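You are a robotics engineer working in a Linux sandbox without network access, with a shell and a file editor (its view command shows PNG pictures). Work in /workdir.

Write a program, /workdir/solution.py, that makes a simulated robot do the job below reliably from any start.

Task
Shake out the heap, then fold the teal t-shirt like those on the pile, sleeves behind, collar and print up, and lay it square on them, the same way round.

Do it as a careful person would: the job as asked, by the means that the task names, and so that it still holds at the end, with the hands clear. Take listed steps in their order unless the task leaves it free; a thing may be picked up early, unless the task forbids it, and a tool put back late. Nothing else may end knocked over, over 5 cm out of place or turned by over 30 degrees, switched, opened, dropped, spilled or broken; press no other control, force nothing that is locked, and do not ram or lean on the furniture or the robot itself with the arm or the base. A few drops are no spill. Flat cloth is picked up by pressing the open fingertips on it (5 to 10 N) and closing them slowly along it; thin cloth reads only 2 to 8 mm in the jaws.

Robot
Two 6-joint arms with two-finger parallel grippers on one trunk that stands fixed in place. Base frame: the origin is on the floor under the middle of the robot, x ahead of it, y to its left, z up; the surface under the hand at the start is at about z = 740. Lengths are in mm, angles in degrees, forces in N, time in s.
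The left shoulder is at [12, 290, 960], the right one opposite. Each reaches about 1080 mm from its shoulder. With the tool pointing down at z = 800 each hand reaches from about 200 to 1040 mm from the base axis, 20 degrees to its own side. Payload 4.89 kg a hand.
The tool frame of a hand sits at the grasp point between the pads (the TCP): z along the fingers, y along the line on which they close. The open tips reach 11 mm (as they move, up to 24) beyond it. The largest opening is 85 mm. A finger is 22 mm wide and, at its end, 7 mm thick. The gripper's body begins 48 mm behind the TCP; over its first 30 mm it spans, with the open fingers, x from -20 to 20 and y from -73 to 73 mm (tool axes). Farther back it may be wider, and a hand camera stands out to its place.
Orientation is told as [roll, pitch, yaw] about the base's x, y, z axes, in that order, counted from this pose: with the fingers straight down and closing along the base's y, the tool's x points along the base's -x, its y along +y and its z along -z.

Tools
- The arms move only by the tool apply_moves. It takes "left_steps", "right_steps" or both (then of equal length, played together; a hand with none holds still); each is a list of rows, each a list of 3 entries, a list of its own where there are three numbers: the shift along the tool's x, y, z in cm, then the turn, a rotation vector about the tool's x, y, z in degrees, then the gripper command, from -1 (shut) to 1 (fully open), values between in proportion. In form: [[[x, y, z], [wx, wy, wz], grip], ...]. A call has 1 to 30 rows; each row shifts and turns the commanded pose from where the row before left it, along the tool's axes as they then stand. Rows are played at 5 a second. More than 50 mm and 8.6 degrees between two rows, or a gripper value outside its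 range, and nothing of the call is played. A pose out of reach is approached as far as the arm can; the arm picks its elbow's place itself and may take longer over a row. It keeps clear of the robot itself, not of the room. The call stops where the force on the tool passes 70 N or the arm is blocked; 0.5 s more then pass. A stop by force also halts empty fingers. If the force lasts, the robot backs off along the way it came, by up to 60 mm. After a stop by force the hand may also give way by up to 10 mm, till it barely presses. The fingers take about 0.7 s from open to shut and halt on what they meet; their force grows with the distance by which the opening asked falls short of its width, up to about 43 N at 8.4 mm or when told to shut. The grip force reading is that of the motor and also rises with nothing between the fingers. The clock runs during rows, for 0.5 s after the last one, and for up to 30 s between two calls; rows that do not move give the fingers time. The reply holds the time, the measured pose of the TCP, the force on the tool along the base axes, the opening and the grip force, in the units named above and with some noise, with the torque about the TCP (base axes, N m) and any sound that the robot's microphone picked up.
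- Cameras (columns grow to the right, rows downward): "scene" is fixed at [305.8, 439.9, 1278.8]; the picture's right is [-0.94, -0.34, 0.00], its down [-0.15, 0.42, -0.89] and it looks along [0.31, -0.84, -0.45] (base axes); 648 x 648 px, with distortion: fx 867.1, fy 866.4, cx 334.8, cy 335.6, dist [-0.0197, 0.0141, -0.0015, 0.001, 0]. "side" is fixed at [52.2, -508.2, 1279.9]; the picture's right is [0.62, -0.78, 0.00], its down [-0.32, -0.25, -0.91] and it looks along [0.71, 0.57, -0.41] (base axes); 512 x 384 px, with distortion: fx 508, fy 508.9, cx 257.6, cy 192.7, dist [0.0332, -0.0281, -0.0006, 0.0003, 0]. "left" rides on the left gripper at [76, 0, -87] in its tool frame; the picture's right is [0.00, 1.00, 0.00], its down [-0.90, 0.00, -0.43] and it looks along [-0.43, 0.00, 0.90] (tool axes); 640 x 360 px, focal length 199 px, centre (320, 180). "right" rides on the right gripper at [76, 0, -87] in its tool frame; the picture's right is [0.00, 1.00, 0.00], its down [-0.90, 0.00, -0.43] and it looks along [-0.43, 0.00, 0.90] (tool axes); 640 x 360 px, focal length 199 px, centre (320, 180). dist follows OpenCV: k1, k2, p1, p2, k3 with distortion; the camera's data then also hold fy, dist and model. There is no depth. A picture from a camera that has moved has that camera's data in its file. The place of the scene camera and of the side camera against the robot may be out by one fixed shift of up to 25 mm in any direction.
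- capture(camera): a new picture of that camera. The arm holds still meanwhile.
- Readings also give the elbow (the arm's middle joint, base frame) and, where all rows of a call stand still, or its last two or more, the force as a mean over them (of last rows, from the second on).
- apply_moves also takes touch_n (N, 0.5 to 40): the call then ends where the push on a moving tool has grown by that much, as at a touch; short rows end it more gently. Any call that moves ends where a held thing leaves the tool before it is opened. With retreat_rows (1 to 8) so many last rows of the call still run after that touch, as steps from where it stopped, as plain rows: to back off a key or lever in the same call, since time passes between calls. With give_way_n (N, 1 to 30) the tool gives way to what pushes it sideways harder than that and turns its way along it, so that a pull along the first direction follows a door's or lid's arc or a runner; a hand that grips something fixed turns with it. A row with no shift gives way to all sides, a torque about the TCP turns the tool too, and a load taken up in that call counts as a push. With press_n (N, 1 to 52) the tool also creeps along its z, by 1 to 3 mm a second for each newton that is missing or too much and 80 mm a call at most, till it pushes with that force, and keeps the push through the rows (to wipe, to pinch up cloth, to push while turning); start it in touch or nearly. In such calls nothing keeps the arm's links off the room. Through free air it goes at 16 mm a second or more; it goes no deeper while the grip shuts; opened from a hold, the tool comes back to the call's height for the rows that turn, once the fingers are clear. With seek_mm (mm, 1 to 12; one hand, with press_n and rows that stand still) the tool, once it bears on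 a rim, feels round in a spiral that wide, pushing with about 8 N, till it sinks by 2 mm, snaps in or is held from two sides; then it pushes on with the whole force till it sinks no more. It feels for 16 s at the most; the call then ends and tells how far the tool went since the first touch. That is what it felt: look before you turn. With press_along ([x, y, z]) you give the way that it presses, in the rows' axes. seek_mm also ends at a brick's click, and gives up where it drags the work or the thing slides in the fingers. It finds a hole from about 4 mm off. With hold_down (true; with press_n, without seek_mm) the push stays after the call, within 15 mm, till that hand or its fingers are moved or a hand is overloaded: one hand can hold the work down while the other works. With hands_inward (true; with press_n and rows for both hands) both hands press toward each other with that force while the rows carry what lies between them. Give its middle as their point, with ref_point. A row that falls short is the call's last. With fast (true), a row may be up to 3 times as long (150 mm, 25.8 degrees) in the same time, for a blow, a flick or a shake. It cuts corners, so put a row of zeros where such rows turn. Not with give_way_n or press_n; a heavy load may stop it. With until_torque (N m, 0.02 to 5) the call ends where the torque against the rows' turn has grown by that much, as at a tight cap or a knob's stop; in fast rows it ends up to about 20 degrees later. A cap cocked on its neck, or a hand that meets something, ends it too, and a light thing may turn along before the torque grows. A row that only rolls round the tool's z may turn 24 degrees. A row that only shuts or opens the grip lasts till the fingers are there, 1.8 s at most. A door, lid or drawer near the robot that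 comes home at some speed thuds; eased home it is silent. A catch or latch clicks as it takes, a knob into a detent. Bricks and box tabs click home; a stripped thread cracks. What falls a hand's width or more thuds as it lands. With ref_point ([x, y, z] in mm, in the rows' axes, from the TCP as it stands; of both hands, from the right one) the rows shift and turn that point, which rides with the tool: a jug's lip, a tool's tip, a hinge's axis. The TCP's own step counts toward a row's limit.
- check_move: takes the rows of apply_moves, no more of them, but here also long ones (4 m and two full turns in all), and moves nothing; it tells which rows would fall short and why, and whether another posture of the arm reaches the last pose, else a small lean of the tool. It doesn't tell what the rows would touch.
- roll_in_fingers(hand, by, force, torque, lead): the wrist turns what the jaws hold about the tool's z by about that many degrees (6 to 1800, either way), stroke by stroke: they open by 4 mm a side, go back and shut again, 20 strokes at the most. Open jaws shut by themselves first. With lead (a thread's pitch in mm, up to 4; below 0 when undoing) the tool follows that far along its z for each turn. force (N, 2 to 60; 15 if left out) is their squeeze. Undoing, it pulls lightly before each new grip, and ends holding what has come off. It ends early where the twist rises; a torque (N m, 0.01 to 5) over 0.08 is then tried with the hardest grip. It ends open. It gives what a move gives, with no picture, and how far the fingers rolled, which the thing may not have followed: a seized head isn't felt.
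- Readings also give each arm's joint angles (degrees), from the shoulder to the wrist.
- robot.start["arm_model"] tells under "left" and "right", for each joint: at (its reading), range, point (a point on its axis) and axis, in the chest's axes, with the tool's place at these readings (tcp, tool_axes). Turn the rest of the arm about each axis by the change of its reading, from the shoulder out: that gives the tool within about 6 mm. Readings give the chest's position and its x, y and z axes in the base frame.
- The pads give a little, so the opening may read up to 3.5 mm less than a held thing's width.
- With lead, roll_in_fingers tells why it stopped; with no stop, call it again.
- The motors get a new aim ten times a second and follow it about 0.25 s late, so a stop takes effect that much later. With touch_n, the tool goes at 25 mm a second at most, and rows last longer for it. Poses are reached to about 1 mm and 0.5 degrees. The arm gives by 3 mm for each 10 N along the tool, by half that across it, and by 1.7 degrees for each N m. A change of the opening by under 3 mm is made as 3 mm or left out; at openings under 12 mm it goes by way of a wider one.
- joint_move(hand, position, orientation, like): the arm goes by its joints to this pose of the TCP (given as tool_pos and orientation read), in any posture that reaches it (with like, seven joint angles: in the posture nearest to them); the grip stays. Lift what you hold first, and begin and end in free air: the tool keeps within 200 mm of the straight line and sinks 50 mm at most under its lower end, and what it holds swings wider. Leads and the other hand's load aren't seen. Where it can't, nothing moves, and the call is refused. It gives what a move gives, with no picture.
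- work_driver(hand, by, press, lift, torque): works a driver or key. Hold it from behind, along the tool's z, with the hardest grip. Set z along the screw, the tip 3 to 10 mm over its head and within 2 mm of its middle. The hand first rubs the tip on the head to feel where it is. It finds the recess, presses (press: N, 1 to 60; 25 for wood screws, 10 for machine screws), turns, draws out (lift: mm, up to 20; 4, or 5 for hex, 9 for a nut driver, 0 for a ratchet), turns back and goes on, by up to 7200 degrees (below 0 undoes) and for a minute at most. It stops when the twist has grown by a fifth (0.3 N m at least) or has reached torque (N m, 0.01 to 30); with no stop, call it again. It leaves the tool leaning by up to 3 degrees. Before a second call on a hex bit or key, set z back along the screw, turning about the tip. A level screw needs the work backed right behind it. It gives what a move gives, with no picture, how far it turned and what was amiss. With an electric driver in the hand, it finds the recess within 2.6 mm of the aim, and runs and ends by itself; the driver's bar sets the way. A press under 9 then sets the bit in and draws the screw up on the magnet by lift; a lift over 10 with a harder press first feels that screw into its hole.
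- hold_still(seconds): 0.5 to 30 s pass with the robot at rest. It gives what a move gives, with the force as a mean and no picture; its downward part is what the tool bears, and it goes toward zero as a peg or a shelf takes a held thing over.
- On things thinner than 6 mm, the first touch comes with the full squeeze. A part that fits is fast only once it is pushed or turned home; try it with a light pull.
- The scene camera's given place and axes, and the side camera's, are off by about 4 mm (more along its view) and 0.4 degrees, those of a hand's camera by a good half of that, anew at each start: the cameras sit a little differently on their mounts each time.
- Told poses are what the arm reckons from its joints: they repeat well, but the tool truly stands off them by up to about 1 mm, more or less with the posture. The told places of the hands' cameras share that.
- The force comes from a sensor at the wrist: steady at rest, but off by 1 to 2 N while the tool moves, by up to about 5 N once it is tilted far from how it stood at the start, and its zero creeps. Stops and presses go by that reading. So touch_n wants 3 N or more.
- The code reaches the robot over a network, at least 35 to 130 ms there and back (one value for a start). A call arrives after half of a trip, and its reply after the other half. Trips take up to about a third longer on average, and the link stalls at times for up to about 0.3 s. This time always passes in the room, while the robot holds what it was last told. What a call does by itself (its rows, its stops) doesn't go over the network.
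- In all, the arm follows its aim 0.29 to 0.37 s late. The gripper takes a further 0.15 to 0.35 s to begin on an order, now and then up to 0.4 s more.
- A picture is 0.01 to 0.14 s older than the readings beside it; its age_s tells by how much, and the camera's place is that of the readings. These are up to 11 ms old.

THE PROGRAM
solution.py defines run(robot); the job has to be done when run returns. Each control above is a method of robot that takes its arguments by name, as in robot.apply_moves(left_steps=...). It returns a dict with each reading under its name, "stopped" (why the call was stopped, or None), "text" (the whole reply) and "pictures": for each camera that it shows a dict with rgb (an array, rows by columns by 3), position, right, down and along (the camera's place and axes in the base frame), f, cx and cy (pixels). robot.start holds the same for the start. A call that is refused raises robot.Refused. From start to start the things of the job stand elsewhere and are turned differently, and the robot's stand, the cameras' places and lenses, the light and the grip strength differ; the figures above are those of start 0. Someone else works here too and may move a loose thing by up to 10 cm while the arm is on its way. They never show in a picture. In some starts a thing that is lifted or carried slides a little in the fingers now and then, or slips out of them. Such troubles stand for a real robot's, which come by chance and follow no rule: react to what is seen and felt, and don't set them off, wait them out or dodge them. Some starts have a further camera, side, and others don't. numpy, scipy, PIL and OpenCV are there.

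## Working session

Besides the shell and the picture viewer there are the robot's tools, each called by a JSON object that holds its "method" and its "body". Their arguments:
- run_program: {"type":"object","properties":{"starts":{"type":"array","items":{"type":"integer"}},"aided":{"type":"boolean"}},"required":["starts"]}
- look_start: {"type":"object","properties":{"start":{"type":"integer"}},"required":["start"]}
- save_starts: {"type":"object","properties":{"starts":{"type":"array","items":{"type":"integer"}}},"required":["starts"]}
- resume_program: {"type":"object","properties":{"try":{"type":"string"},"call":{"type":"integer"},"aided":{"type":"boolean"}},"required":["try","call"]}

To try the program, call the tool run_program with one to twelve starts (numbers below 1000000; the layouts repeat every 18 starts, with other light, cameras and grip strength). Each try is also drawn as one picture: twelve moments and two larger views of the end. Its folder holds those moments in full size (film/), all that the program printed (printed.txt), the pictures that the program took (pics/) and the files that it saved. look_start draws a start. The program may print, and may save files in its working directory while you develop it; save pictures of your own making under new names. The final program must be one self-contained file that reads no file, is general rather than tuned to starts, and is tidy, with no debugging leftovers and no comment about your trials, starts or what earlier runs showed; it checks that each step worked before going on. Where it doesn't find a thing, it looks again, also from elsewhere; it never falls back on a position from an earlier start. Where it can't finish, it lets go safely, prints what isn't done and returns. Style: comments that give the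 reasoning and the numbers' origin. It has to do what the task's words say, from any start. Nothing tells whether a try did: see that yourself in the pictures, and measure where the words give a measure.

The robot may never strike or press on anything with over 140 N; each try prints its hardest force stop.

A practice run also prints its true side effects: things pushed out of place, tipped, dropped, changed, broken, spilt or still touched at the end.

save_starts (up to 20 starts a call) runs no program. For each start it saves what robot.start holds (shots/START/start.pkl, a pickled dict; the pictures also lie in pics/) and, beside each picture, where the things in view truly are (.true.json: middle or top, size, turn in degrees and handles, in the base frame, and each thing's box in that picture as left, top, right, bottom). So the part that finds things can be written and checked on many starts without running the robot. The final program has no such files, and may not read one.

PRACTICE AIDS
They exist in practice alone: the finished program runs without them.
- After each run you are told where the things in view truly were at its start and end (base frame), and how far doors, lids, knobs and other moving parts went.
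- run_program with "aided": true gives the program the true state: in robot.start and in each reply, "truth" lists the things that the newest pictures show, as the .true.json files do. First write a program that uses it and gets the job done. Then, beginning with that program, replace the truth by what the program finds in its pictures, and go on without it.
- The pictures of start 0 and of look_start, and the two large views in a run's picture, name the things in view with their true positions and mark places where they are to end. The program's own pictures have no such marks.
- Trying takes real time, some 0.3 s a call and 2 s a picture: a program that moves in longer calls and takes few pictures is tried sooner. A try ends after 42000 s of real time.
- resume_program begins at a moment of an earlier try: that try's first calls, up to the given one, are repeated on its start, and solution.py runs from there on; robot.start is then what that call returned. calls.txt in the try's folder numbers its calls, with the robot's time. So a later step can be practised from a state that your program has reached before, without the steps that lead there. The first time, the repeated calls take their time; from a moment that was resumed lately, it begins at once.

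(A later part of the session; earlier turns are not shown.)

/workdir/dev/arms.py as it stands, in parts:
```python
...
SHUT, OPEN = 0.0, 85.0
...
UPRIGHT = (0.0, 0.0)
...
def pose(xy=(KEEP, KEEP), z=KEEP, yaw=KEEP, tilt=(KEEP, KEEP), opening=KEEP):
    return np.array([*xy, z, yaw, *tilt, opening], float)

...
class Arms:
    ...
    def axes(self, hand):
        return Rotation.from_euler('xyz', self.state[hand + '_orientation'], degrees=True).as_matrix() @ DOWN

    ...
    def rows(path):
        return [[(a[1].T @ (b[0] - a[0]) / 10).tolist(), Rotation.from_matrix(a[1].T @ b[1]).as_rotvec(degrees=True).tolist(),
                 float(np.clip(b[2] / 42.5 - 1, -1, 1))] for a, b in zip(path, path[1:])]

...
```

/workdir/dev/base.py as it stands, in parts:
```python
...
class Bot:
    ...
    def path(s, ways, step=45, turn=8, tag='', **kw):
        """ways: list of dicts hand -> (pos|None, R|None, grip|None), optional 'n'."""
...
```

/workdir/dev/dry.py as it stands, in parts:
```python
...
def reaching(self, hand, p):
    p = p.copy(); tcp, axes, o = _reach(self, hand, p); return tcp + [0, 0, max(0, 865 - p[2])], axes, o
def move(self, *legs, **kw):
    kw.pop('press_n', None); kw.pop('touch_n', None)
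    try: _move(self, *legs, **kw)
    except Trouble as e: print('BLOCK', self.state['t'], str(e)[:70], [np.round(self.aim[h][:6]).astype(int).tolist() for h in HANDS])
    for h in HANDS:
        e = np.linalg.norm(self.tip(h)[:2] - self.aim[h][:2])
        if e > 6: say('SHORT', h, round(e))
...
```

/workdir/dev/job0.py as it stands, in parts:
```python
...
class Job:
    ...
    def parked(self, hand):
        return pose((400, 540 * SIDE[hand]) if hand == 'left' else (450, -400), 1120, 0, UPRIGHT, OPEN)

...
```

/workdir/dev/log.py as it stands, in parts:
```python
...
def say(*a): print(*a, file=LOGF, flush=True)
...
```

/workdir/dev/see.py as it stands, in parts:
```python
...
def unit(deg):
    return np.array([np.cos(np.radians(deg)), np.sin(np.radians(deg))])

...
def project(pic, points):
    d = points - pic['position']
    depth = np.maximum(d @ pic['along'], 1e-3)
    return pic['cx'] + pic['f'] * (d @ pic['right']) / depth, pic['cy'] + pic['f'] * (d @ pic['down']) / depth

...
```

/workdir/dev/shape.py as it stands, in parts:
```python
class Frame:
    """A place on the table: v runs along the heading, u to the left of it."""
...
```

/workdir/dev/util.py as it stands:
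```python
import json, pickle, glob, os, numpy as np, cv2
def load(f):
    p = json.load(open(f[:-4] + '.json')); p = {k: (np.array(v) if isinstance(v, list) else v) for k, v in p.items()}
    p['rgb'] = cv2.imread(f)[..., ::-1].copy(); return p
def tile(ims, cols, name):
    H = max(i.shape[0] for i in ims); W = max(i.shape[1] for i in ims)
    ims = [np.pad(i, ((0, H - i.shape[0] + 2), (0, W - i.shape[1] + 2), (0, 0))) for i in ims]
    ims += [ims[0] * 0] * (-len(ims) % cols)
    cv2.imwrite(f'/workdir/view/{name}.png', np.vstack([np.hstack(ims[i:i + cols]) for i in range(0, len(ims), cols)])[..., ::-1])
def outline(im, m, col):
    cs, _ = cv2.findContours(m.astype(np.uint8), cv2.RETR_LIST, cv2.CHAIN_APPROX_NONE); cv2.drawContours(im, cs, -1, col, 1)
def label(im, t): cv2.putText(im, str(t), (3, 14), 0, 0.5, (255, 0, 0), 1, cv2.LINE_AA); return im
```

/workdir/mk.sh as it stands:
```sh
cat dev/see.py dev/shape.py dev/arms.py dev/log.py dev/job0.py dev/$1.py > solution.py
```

View /workdir/view/a.png

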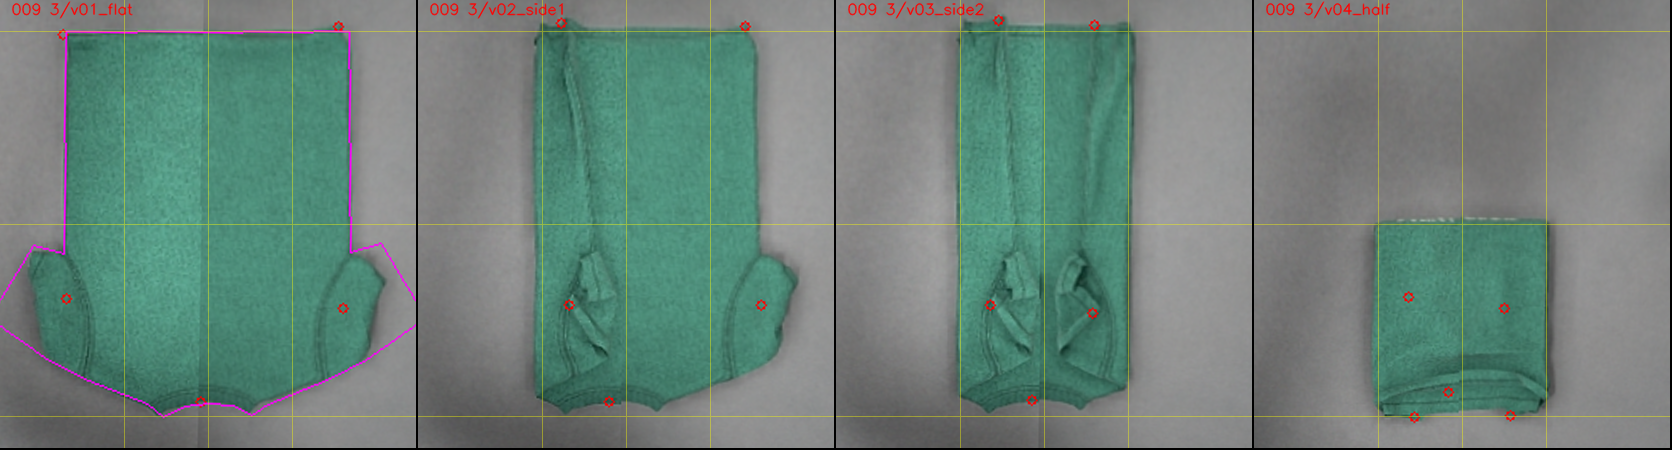

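View /workdir/runs/009_start3/film.png

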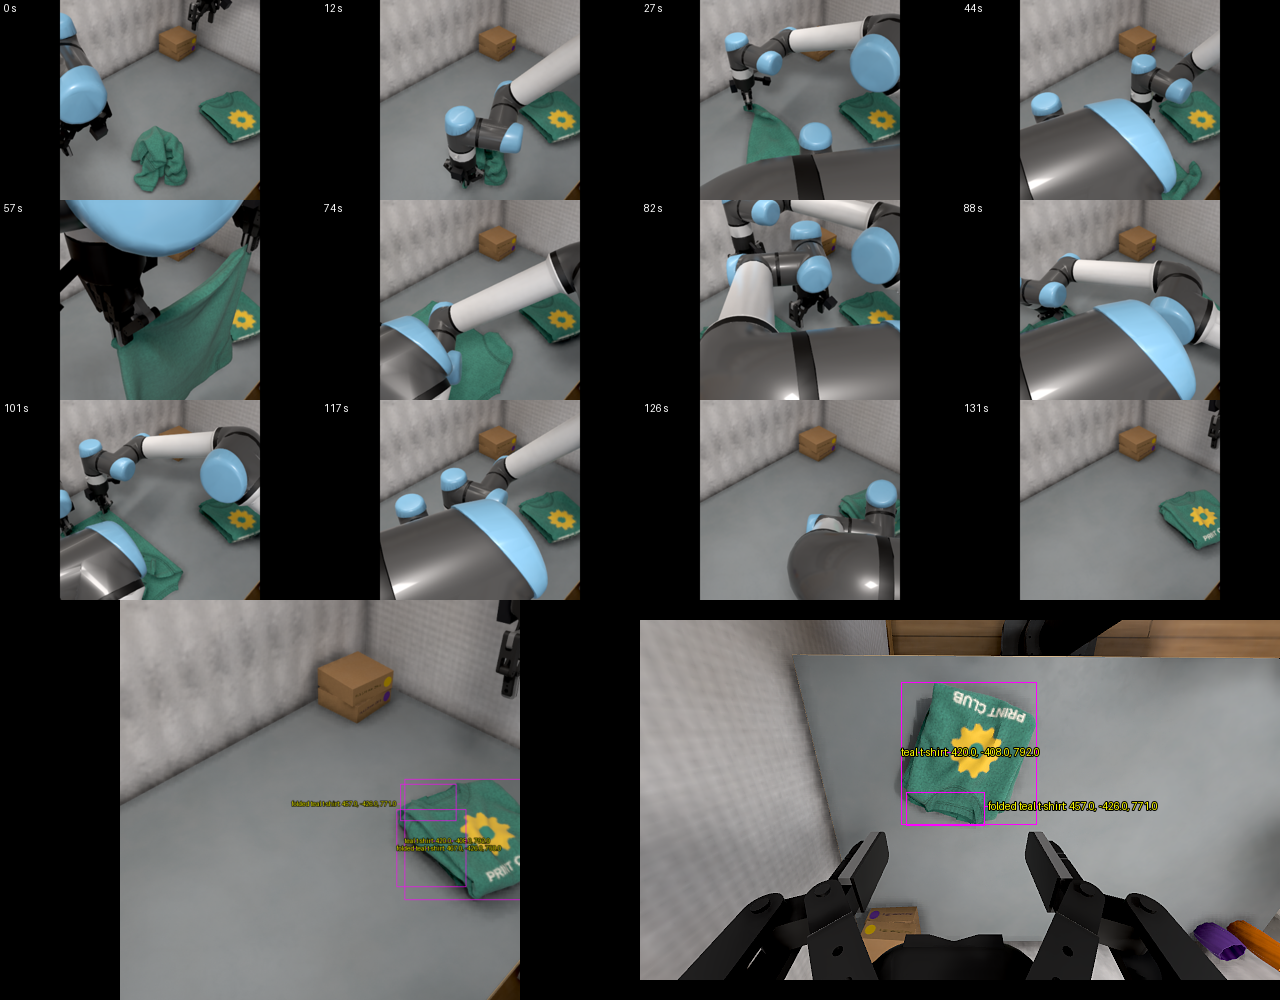

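```bash
cd /workdir; python3 - <<'E'
import sys; sys.path.insert(0,'dev')
from util import *
d='runs/009_start3/pics/'
r=lambda f:cv2.imread(d+f)[...,::-1].copy()
up=lambda i,s:cv2.resize(i,None,fx=s,fy=s,interpolation=cv2.INTER_CUBIC)
ims=[up(r('091_right.png')[30:250,220:440],3), up(r('092_scene.png')[250:520,400:648],2.4), r('086_scene.png'), r('088_scene.png'), r('085_right.png'), up(r('077_left.png')[40:260,150:370],3)]
tile(ims,3,'a')
E
grep -n "" runs/009_start3/calls.txt | sed -n '30,80p' | tr '\n' ';'
```

```text
30:30 56.7 s capture;31:31 59.9 s apply_moves;32:32 61.2 s apply_moves;33:33 63.0 s apply_moves;34:34 63.9 s apply_moves;35:35 64.0 s capture;36:36 64.1 s capture;37:37 65.9 s apply_moves;38:38 67.7 s apply_moves;39:39 73.8 s apply_moves;40:40 76.1 s apply_moves;41:41 76.2 s capture;42:42 78.6 s apply_moves;43:43 80.3 s apply_moves;44:44 80.4 s capture;45:45 80.5 s capture;46:46 82.3 s apply_moves;47:47 84.0 s apply_moves;48:48 86.0 s apply_moves;49:49 88.3 s apply_moves;50:50 88.3 s capture;51:51 90.7 s apply_moves;52:52 92.3 s apply_moves;53:53 92.4 s capture;54:54 92.5 s capture;55:55 95.0 s apply_moves;56:56 101.2 s apply_moves;57:57 104.4 s apply_moves;58:58 104.4 s capture;59:59 106.6 s apply_moves;60:60 108.4 s apply_moves;61:61 108.4 s capture;62:62 108.5 s capture;63:63 111.1 s apply_moves;64:64 117.3 s apply_moves;65:65 119.2 s apply_moves;66:66 122.8 s apply_moves;67:67 122.9 s capture;68:68 123.0 s capture;69:69 125.8 s apply_moves;70:70 125.9 s capture;71:71 128.0 s apply_moves;72:72 130.9 s apply_moves;73:73 131.0 s capture;74:74 131.2 s capture;
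```

View /workdir/view/a.png

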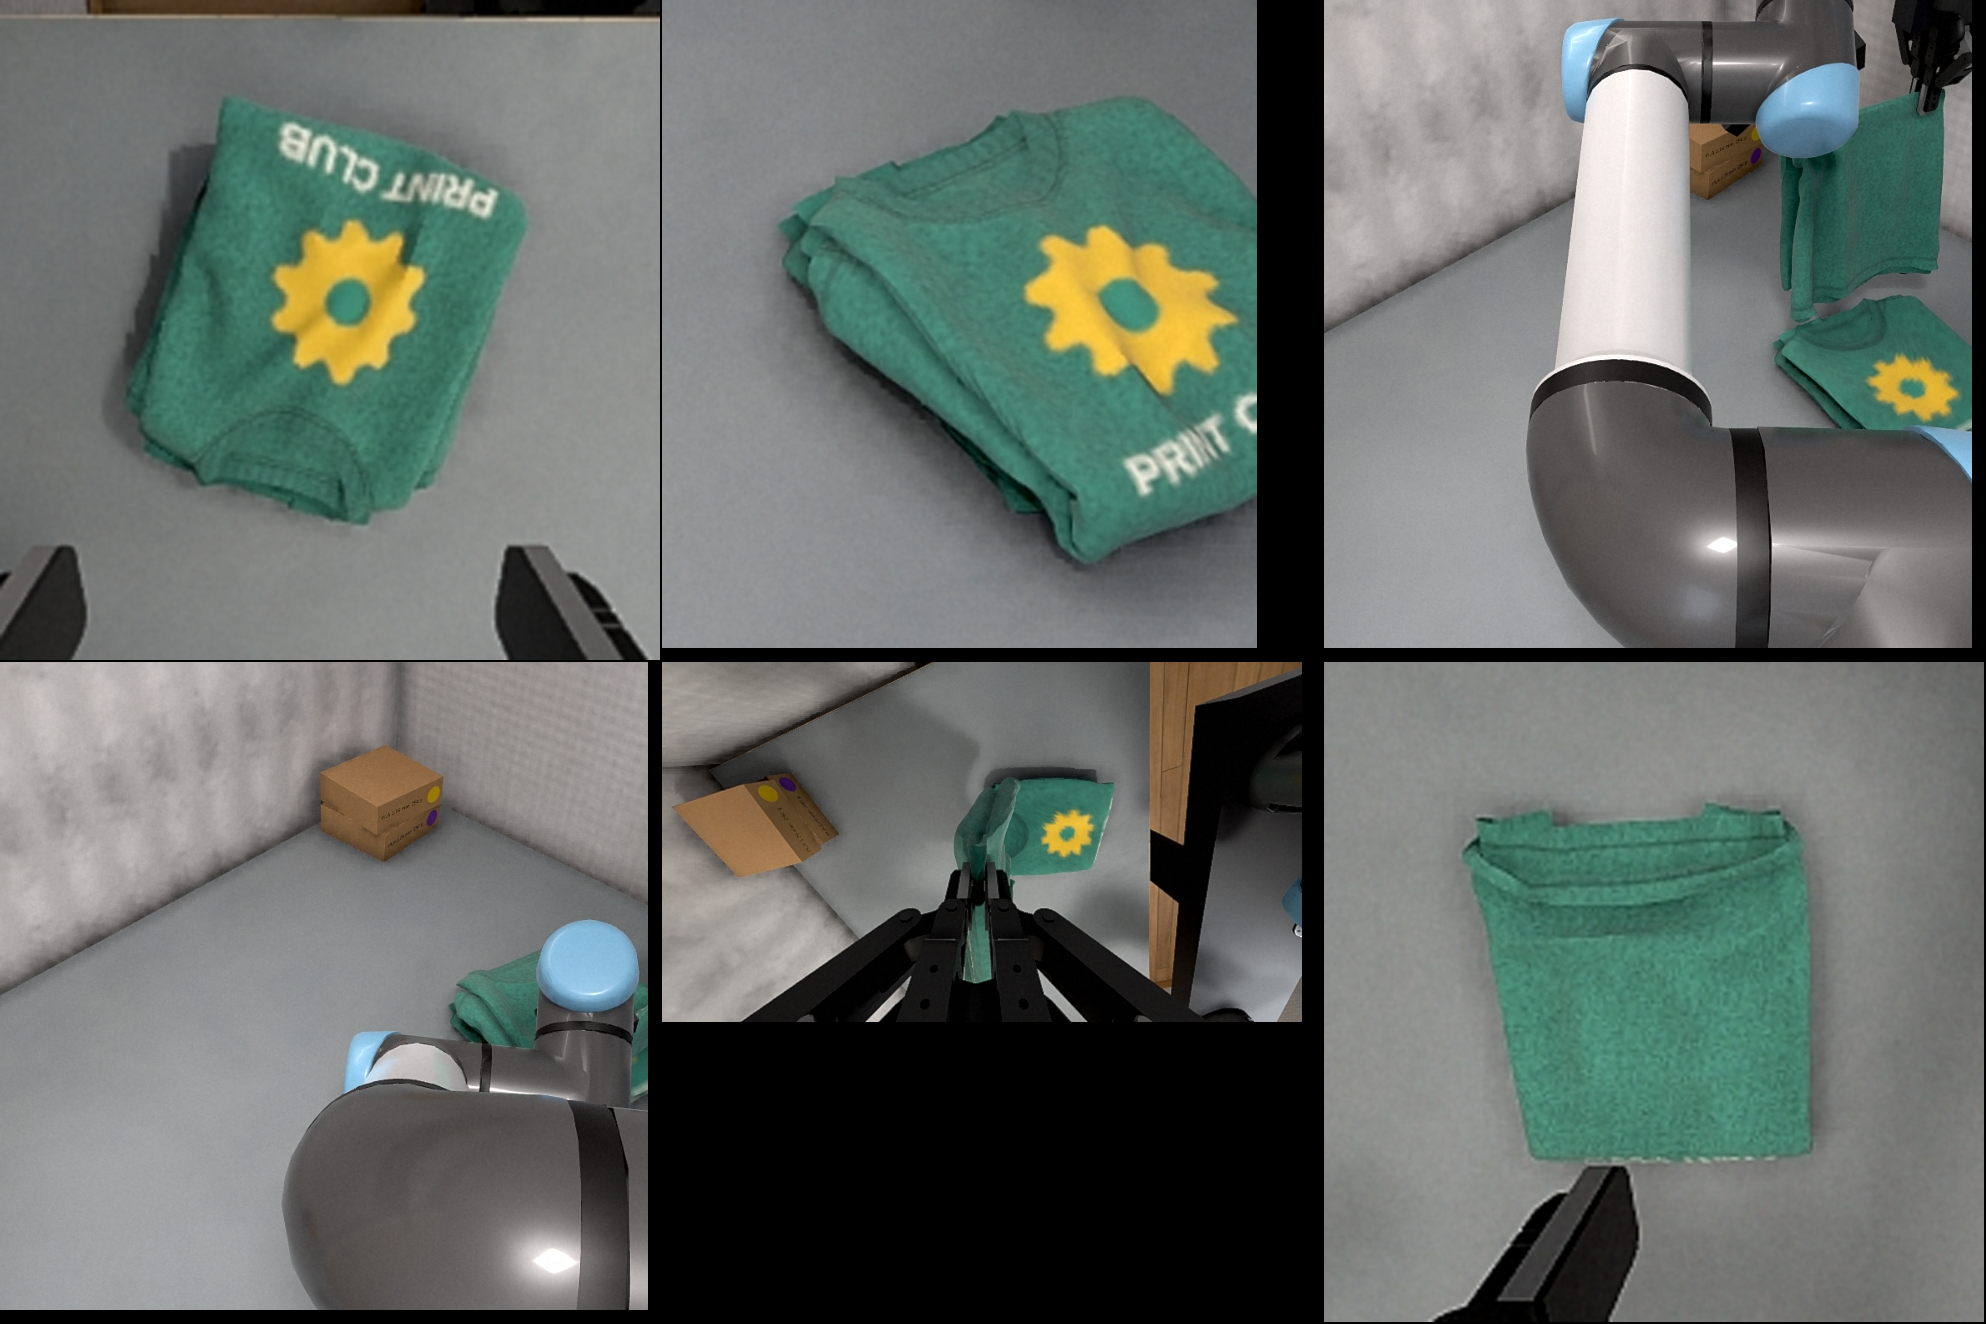

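```bash
cd /workdir; cat > dev/p1.py <<'E'
@guarded
def run(robot):
    j = Job(robot); a = j.arms
    def check(hand, p):
        path = [(np.array(a.state[hand + '_tool_pos']), a.axes(hand), 85), a.reaching(hand, p)]
        return robot.check_move(**{hand + '_steps': a.rows(path)})
    a.move({'left': j.parked('left'), 'right': pose((480, -450), 950, 90, UPRIGHT, OPEN)}, step=100)
    r = check('right', pose((347, -472), 805, 73, 15 * unit(-18), OPEN)); say({k: v for k, v in r.items() if k != 'pictures'})
    r = check('right', pose((447, -472), 805, 73, 15 * unit(-18), OPEN)); say({k: v for k, v in r.items() if k != 'pictures'})
    for y in (-300, -400, -500, -600):
        for lean in (-15, 0, 15):
            for x in (280, 310, 340, 370):
                say('R', y, lean, x, check('right', pose((x, y), 800, 90, (lean, 0), OPEN))['text'][:200].replace('\n', ' '))
    a.move({'right': pose((500, -700), 1100, 0, UPRIGHT)}, {'left': pose((480, -200), 950, -90, (0, -10), OPEN)}, step=100)
    for y in (-150, -250, -350, -450):
        for side in (0, 22):
            for lean in (-15, 0, 15):
                for x in (290, 330):
                    say('L', y, side, lean, x, check('left', pose((x, y), 800, -90, (lean, -side), OPEN))['text'][:200].replace('\n', ' '))
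E
sh mk.sh p1
```

```text
(no output)
```

{"method": "run_program", "body": {"starts": [3], "aided": true}}

```text
start 3: the program ran to its end; ended at 8 s after 52 calls; force stops 0; side effects: none; picture: runs/010_start3/film.png
truly, at the start (base frame, mm): teal t-shirt middle [527.0, -72.0, 775.0], its own corners (two of the hem, then the upper outer ends) [[565.0, -124.0, 741.0], [507.0, -86.0, 741.0], [512.0, 34.0, 741.0], [558.0, -39.0, 741.0]], the middle of its top edge [544.0, -51.0, 816.0], 17% lying open; folded teal t-shirt middle [457.0, -426.0, 771.0], turned -107.0 degrees; folded teal t-shirt middle [467.0, -426.0, 750.0], turned -110.0 degrees; yellow filament refill middle [953.0, -625.0, 815.0], turned -95.0 degrees
truly, at the end (base frame, mm): teal t-shirt middle [527.0, -72.0, 775.0], its own corners (two of the hem, then the upper outer ends) [[565.0, -124.0, 741.0], [507.0, -86.0, 741.0], [512.0, 34.0, 741.0], [558.0, -39.0, 741.0]], the middle of its top edge [544.0, -51.0, 816.0], 17% lying open; folded teal t-shirt middle [457.0, -426.0, 771.0], turned -107.0 degrees
EXC Trouble('stopped in row 7 (right hand): the arm was blocked (forearm on something outside); the commanded pose is now the measured one')
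```

```bash
cd /workdir; cat runs/010_start3/log.txt | cut -c1-330 | head -30
```

```text
  [    1] t=1.9   | l [400, 540, 1120] [0, 0, 0] F[-0.4, 0.3, -0.3] o85.3 | r [480, -450, 950] [0, 0, 90] F[0.0, -0.1, 0.4] o85.3
        truth [[[565, -124, 741], [507, -86, 741], [512, 34, 741], [558, -39, 741]], [544, -51, 816]] 843.0
{'stopped': None, 'text': "right hand would fall short: row 1 (row 1: the arm would meet the robot's body; short by 27.0 mm and 3.0 degrees; another posture of the arm reaches the last pose)", 'right hand would fall short': "row 1 (row 1: the arm would meet the robot's body; short by 27.0 mm and 3.0 degrees; another posture of t
{'stopped': None, 'text': 'every row is in reach', 'every row is in reach': '', 'truth': [{'name': 'teal t-shirt', 'centre': [527.0, -72.0, 775.0], 'corners': [[408.0, -71.0, 743.0], [588.0, -144.0, 799.0], [621.0, -49.0, 771.0], [487.0, 45.0, 743.0]], 'top_z': 843.0, 'own_corners': [[565.0, -124.0, 741.0], [507.0, -86.0, 741.0]
R -300 -15 280 every row is in reach
R -300 -15 310 every row is in reach
R -300 -15 340 every row is in reach
R -300 -15 370 every row is in reach
R -300 0 280 every row is in reach
R -300 0 310 every row is in reach
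R -300 0 340 every row is in reach
R -300 0 370 every row is in reach
R -300 15 280 right hand would fall short: row 1 (row 1: the arm would meet the robot's body; short by 76.0 mm and 3.0 degrees; another posture of the arm reaches the last pose)
R -300 15 310 right hand would fall short: row 1 (row 1: the arm would meet the robot's body; short by 53.0 mm and 2.0 degrees; another posture of the arm reaches the last pose)
R -300 15 340 right hand would fall short: row 1 (row 1: the arm would meet the robot's body; short by 26.0 mm and 1.0 degrees; no clear posture reaches the last pose from here; it does with the tool turned by [0.0
R -300 15 370 every row is in reach
R -400 -15 280 every row is in reach
R -400 -15 310 every row is in reach
R -400 -15 340 every row is in reach
R -400 -15 370 every row is in reach
R -400 0 280 right hand would fall short: row 1 (row 1: the arm would meet the robot's body; short by 21.0 mm and 0.0 degrees; no clear posture reaches the last pose from here; it does with the tool turned by [-11
R -400 0 310 every row is in reach
R -400 0 340 every row is in reach
R -400 0 370 every row is in reach
R -400 15 280 right hand would fall short: row 1 (row 1: the arm would meet the robot's body; short by 74.0 mm and 4.0 degrees; no clear posture reaches the last pose from here; it does with the tool turned by [-14
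R -400 15 310 right hand would fall short: row 1 (row 1: the arm would meet the robot's body; short by 55.0 mm and 3.0 degrees; another posture of the arm reaches the last pose)
R -400 15 340 right hand would fall short: row 1 (row 1: the arm would meet the robot's body; short by 36.0 mm and 3.0 degrees; another posture of the arm reaches the last pose)
R -400 15 370 right hand would fall short: row 1 (row 1: the arm would meet the robot's body; short by 15.0 mm and 1.0 degrees; no clear posture reaches the last pose from here; it does with the tool turned by [0.0
R -500 -15 280 every row is in reach
R -500 -15 310 every row is in reach
```

```bash
cd /workdir; grep -E "^(R|L) " runs/010_start3/log.txt | sed -E 's/right hand would fall short: row 1 \(row 1: the arm would//; s/degrees;.*//; s/every row is in reach/ok/' | tail -24 | cut -c1-100; tail -12 runs/010_start3/log.txt | cut -c1-250 | head -4; python3 - <<'E'
import json,glob
for n in range(18):
    things = sum((json.load(open(x))['things'] for x in sorted(glob.glob(f'/workdir/shots/{n}/pics/*.true.json'))), [])
    p=[t for t in things if t['name'].startswith('folded') and t['centre'][2]>760]
    o={t['name']:t['centre'] for t in things if 't-shirt' not in t['name']}
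    print(n, p[0]['centre'][:2], p[0]['yaw']+90 if p else None, o)
E
```

```text
R -500 -15 280 ok
R -500 -15 310 ok
R -500 -15 340 ok
R -500 -15 370 ok
R -500 0 280  meet the robot's body; short by 13.0 mm and 0.0 
R -500 0 310 ok
R -500 0 340 ok
R -500 0 370 ok
R -500 15 280  meet the robot's body; short by 67.0 mm and 3.0 
R -500 15 310  meet the robot's body; short by 48.0 mm and 3.0 
R -500 15 340  meet the robot's body; short by 28.0 mm and 2.0 
R -500 15 370  meet the robot's body; short by 6.0 mm and 0.0 
R -600 -15 280 ok
R -600 -15 310 ok
R -600 -15 340 ok
R -600 -15 370 ok
R -600 0 280 ok
R -600 0 310 ok
R -600 0 340 ok
R -600 0 370 ok
R -600 15 280  meet the robot's body; short by 35.0 mm and 2.0 
R -600 15 310  meet the robot's body; short by 6.0 mm and 0.0 
R -600 15 340 ok
R -600 15 370 ok
     TEXT ['the right forearm leant on something, up to 56 N', 'stops so far: 1']
        truth [[[565, -124, 741], [507, -86, 741], [512, 34, 741], [558, -39, 741]], [544, -51, 816]] 843.0
Traceback (most recent call last):
  File "solution.py", line 342, in g
0 [505.0, -430.0] 10.0 {}
1 [428.0, -237.0] 22.0 {}
2 [474.0, -446.0] 14.0 {}
3 [457.0, -426.0] -17.0 {'yellow filament refill': [953.0, -625.0, 815.0]}
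4 [664.0, -522.0] 10.0 {}
5 [617.0, -282.0] -1.0 {}
6 [499.0, -291.0] 0.0 {}
7 [525.0, -284.0] -15.0 {}
8 [438.0, -255.0] -22.0 {}
9 [478.0, -337.0] 17.0 {}
10 [499.0, -312.0] 3.0 {}
11 [478.0, -449.0] 6.0 {}
12 [563.0, -320.0] -3.0 {}
13 [570.0, -289.0] 16.0 {}
14 [486.0, -269.0] 13.0 {}
15 [422.0, -386.0] 1.0 {}
16 [565.0, -291.0] 30.0 {}
17 [666.0, -290.0] 8.0 {}
```

```bash
cd /workdir; cat > dev/pv.py <<'E'
import sys,re; sys.path.insert(0,'/workdir/dev')
from util import *
exec(open('/workdir/dev/see.py').read()); exec(open('/workdir/dev/shape.py').read())
def plan(f, F, z, sc=1.6, R=170):
    pic = load(f); V,U=np.meshgrid(np.arange(R,-R,-1/sc),np.arange(R,-R,-1/sc),indexing='ij')
    xy=F.xy(np.dstack([U,V])); u,v=project(pic,np.dstack([xy,np.full(U.shape,z)]))
    im=cv2.remap(pic['rgb'],u.astype('f4'),v.astype('f4'),cv2.INTER_CUBIC); o=im.copy()
    for g,c in ((0,(255,255,0)),(25,(255,0,0))):
        cv2.rectangle(o,(int((R-107.5-g)*sc),int((R-122-g)*sc)),(int((R+107.5+g)*sc),int((R+122+g)*sc)),c,1)
    return cv2.addWeighted(im,.5,o,.5,0)
if __name__=='__main__':
    F=Frame((457,-426),-17)
    tile([plan('runs/008_start3/pics/005_right.png',F,779),plan('runs/009_start3/pics/091_right.png',F,792),plan('runs/009_start3/pics/091_right.png',F,805)],3,'a')
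E
python3 dev/pv.py
```

```text
(no output)
```

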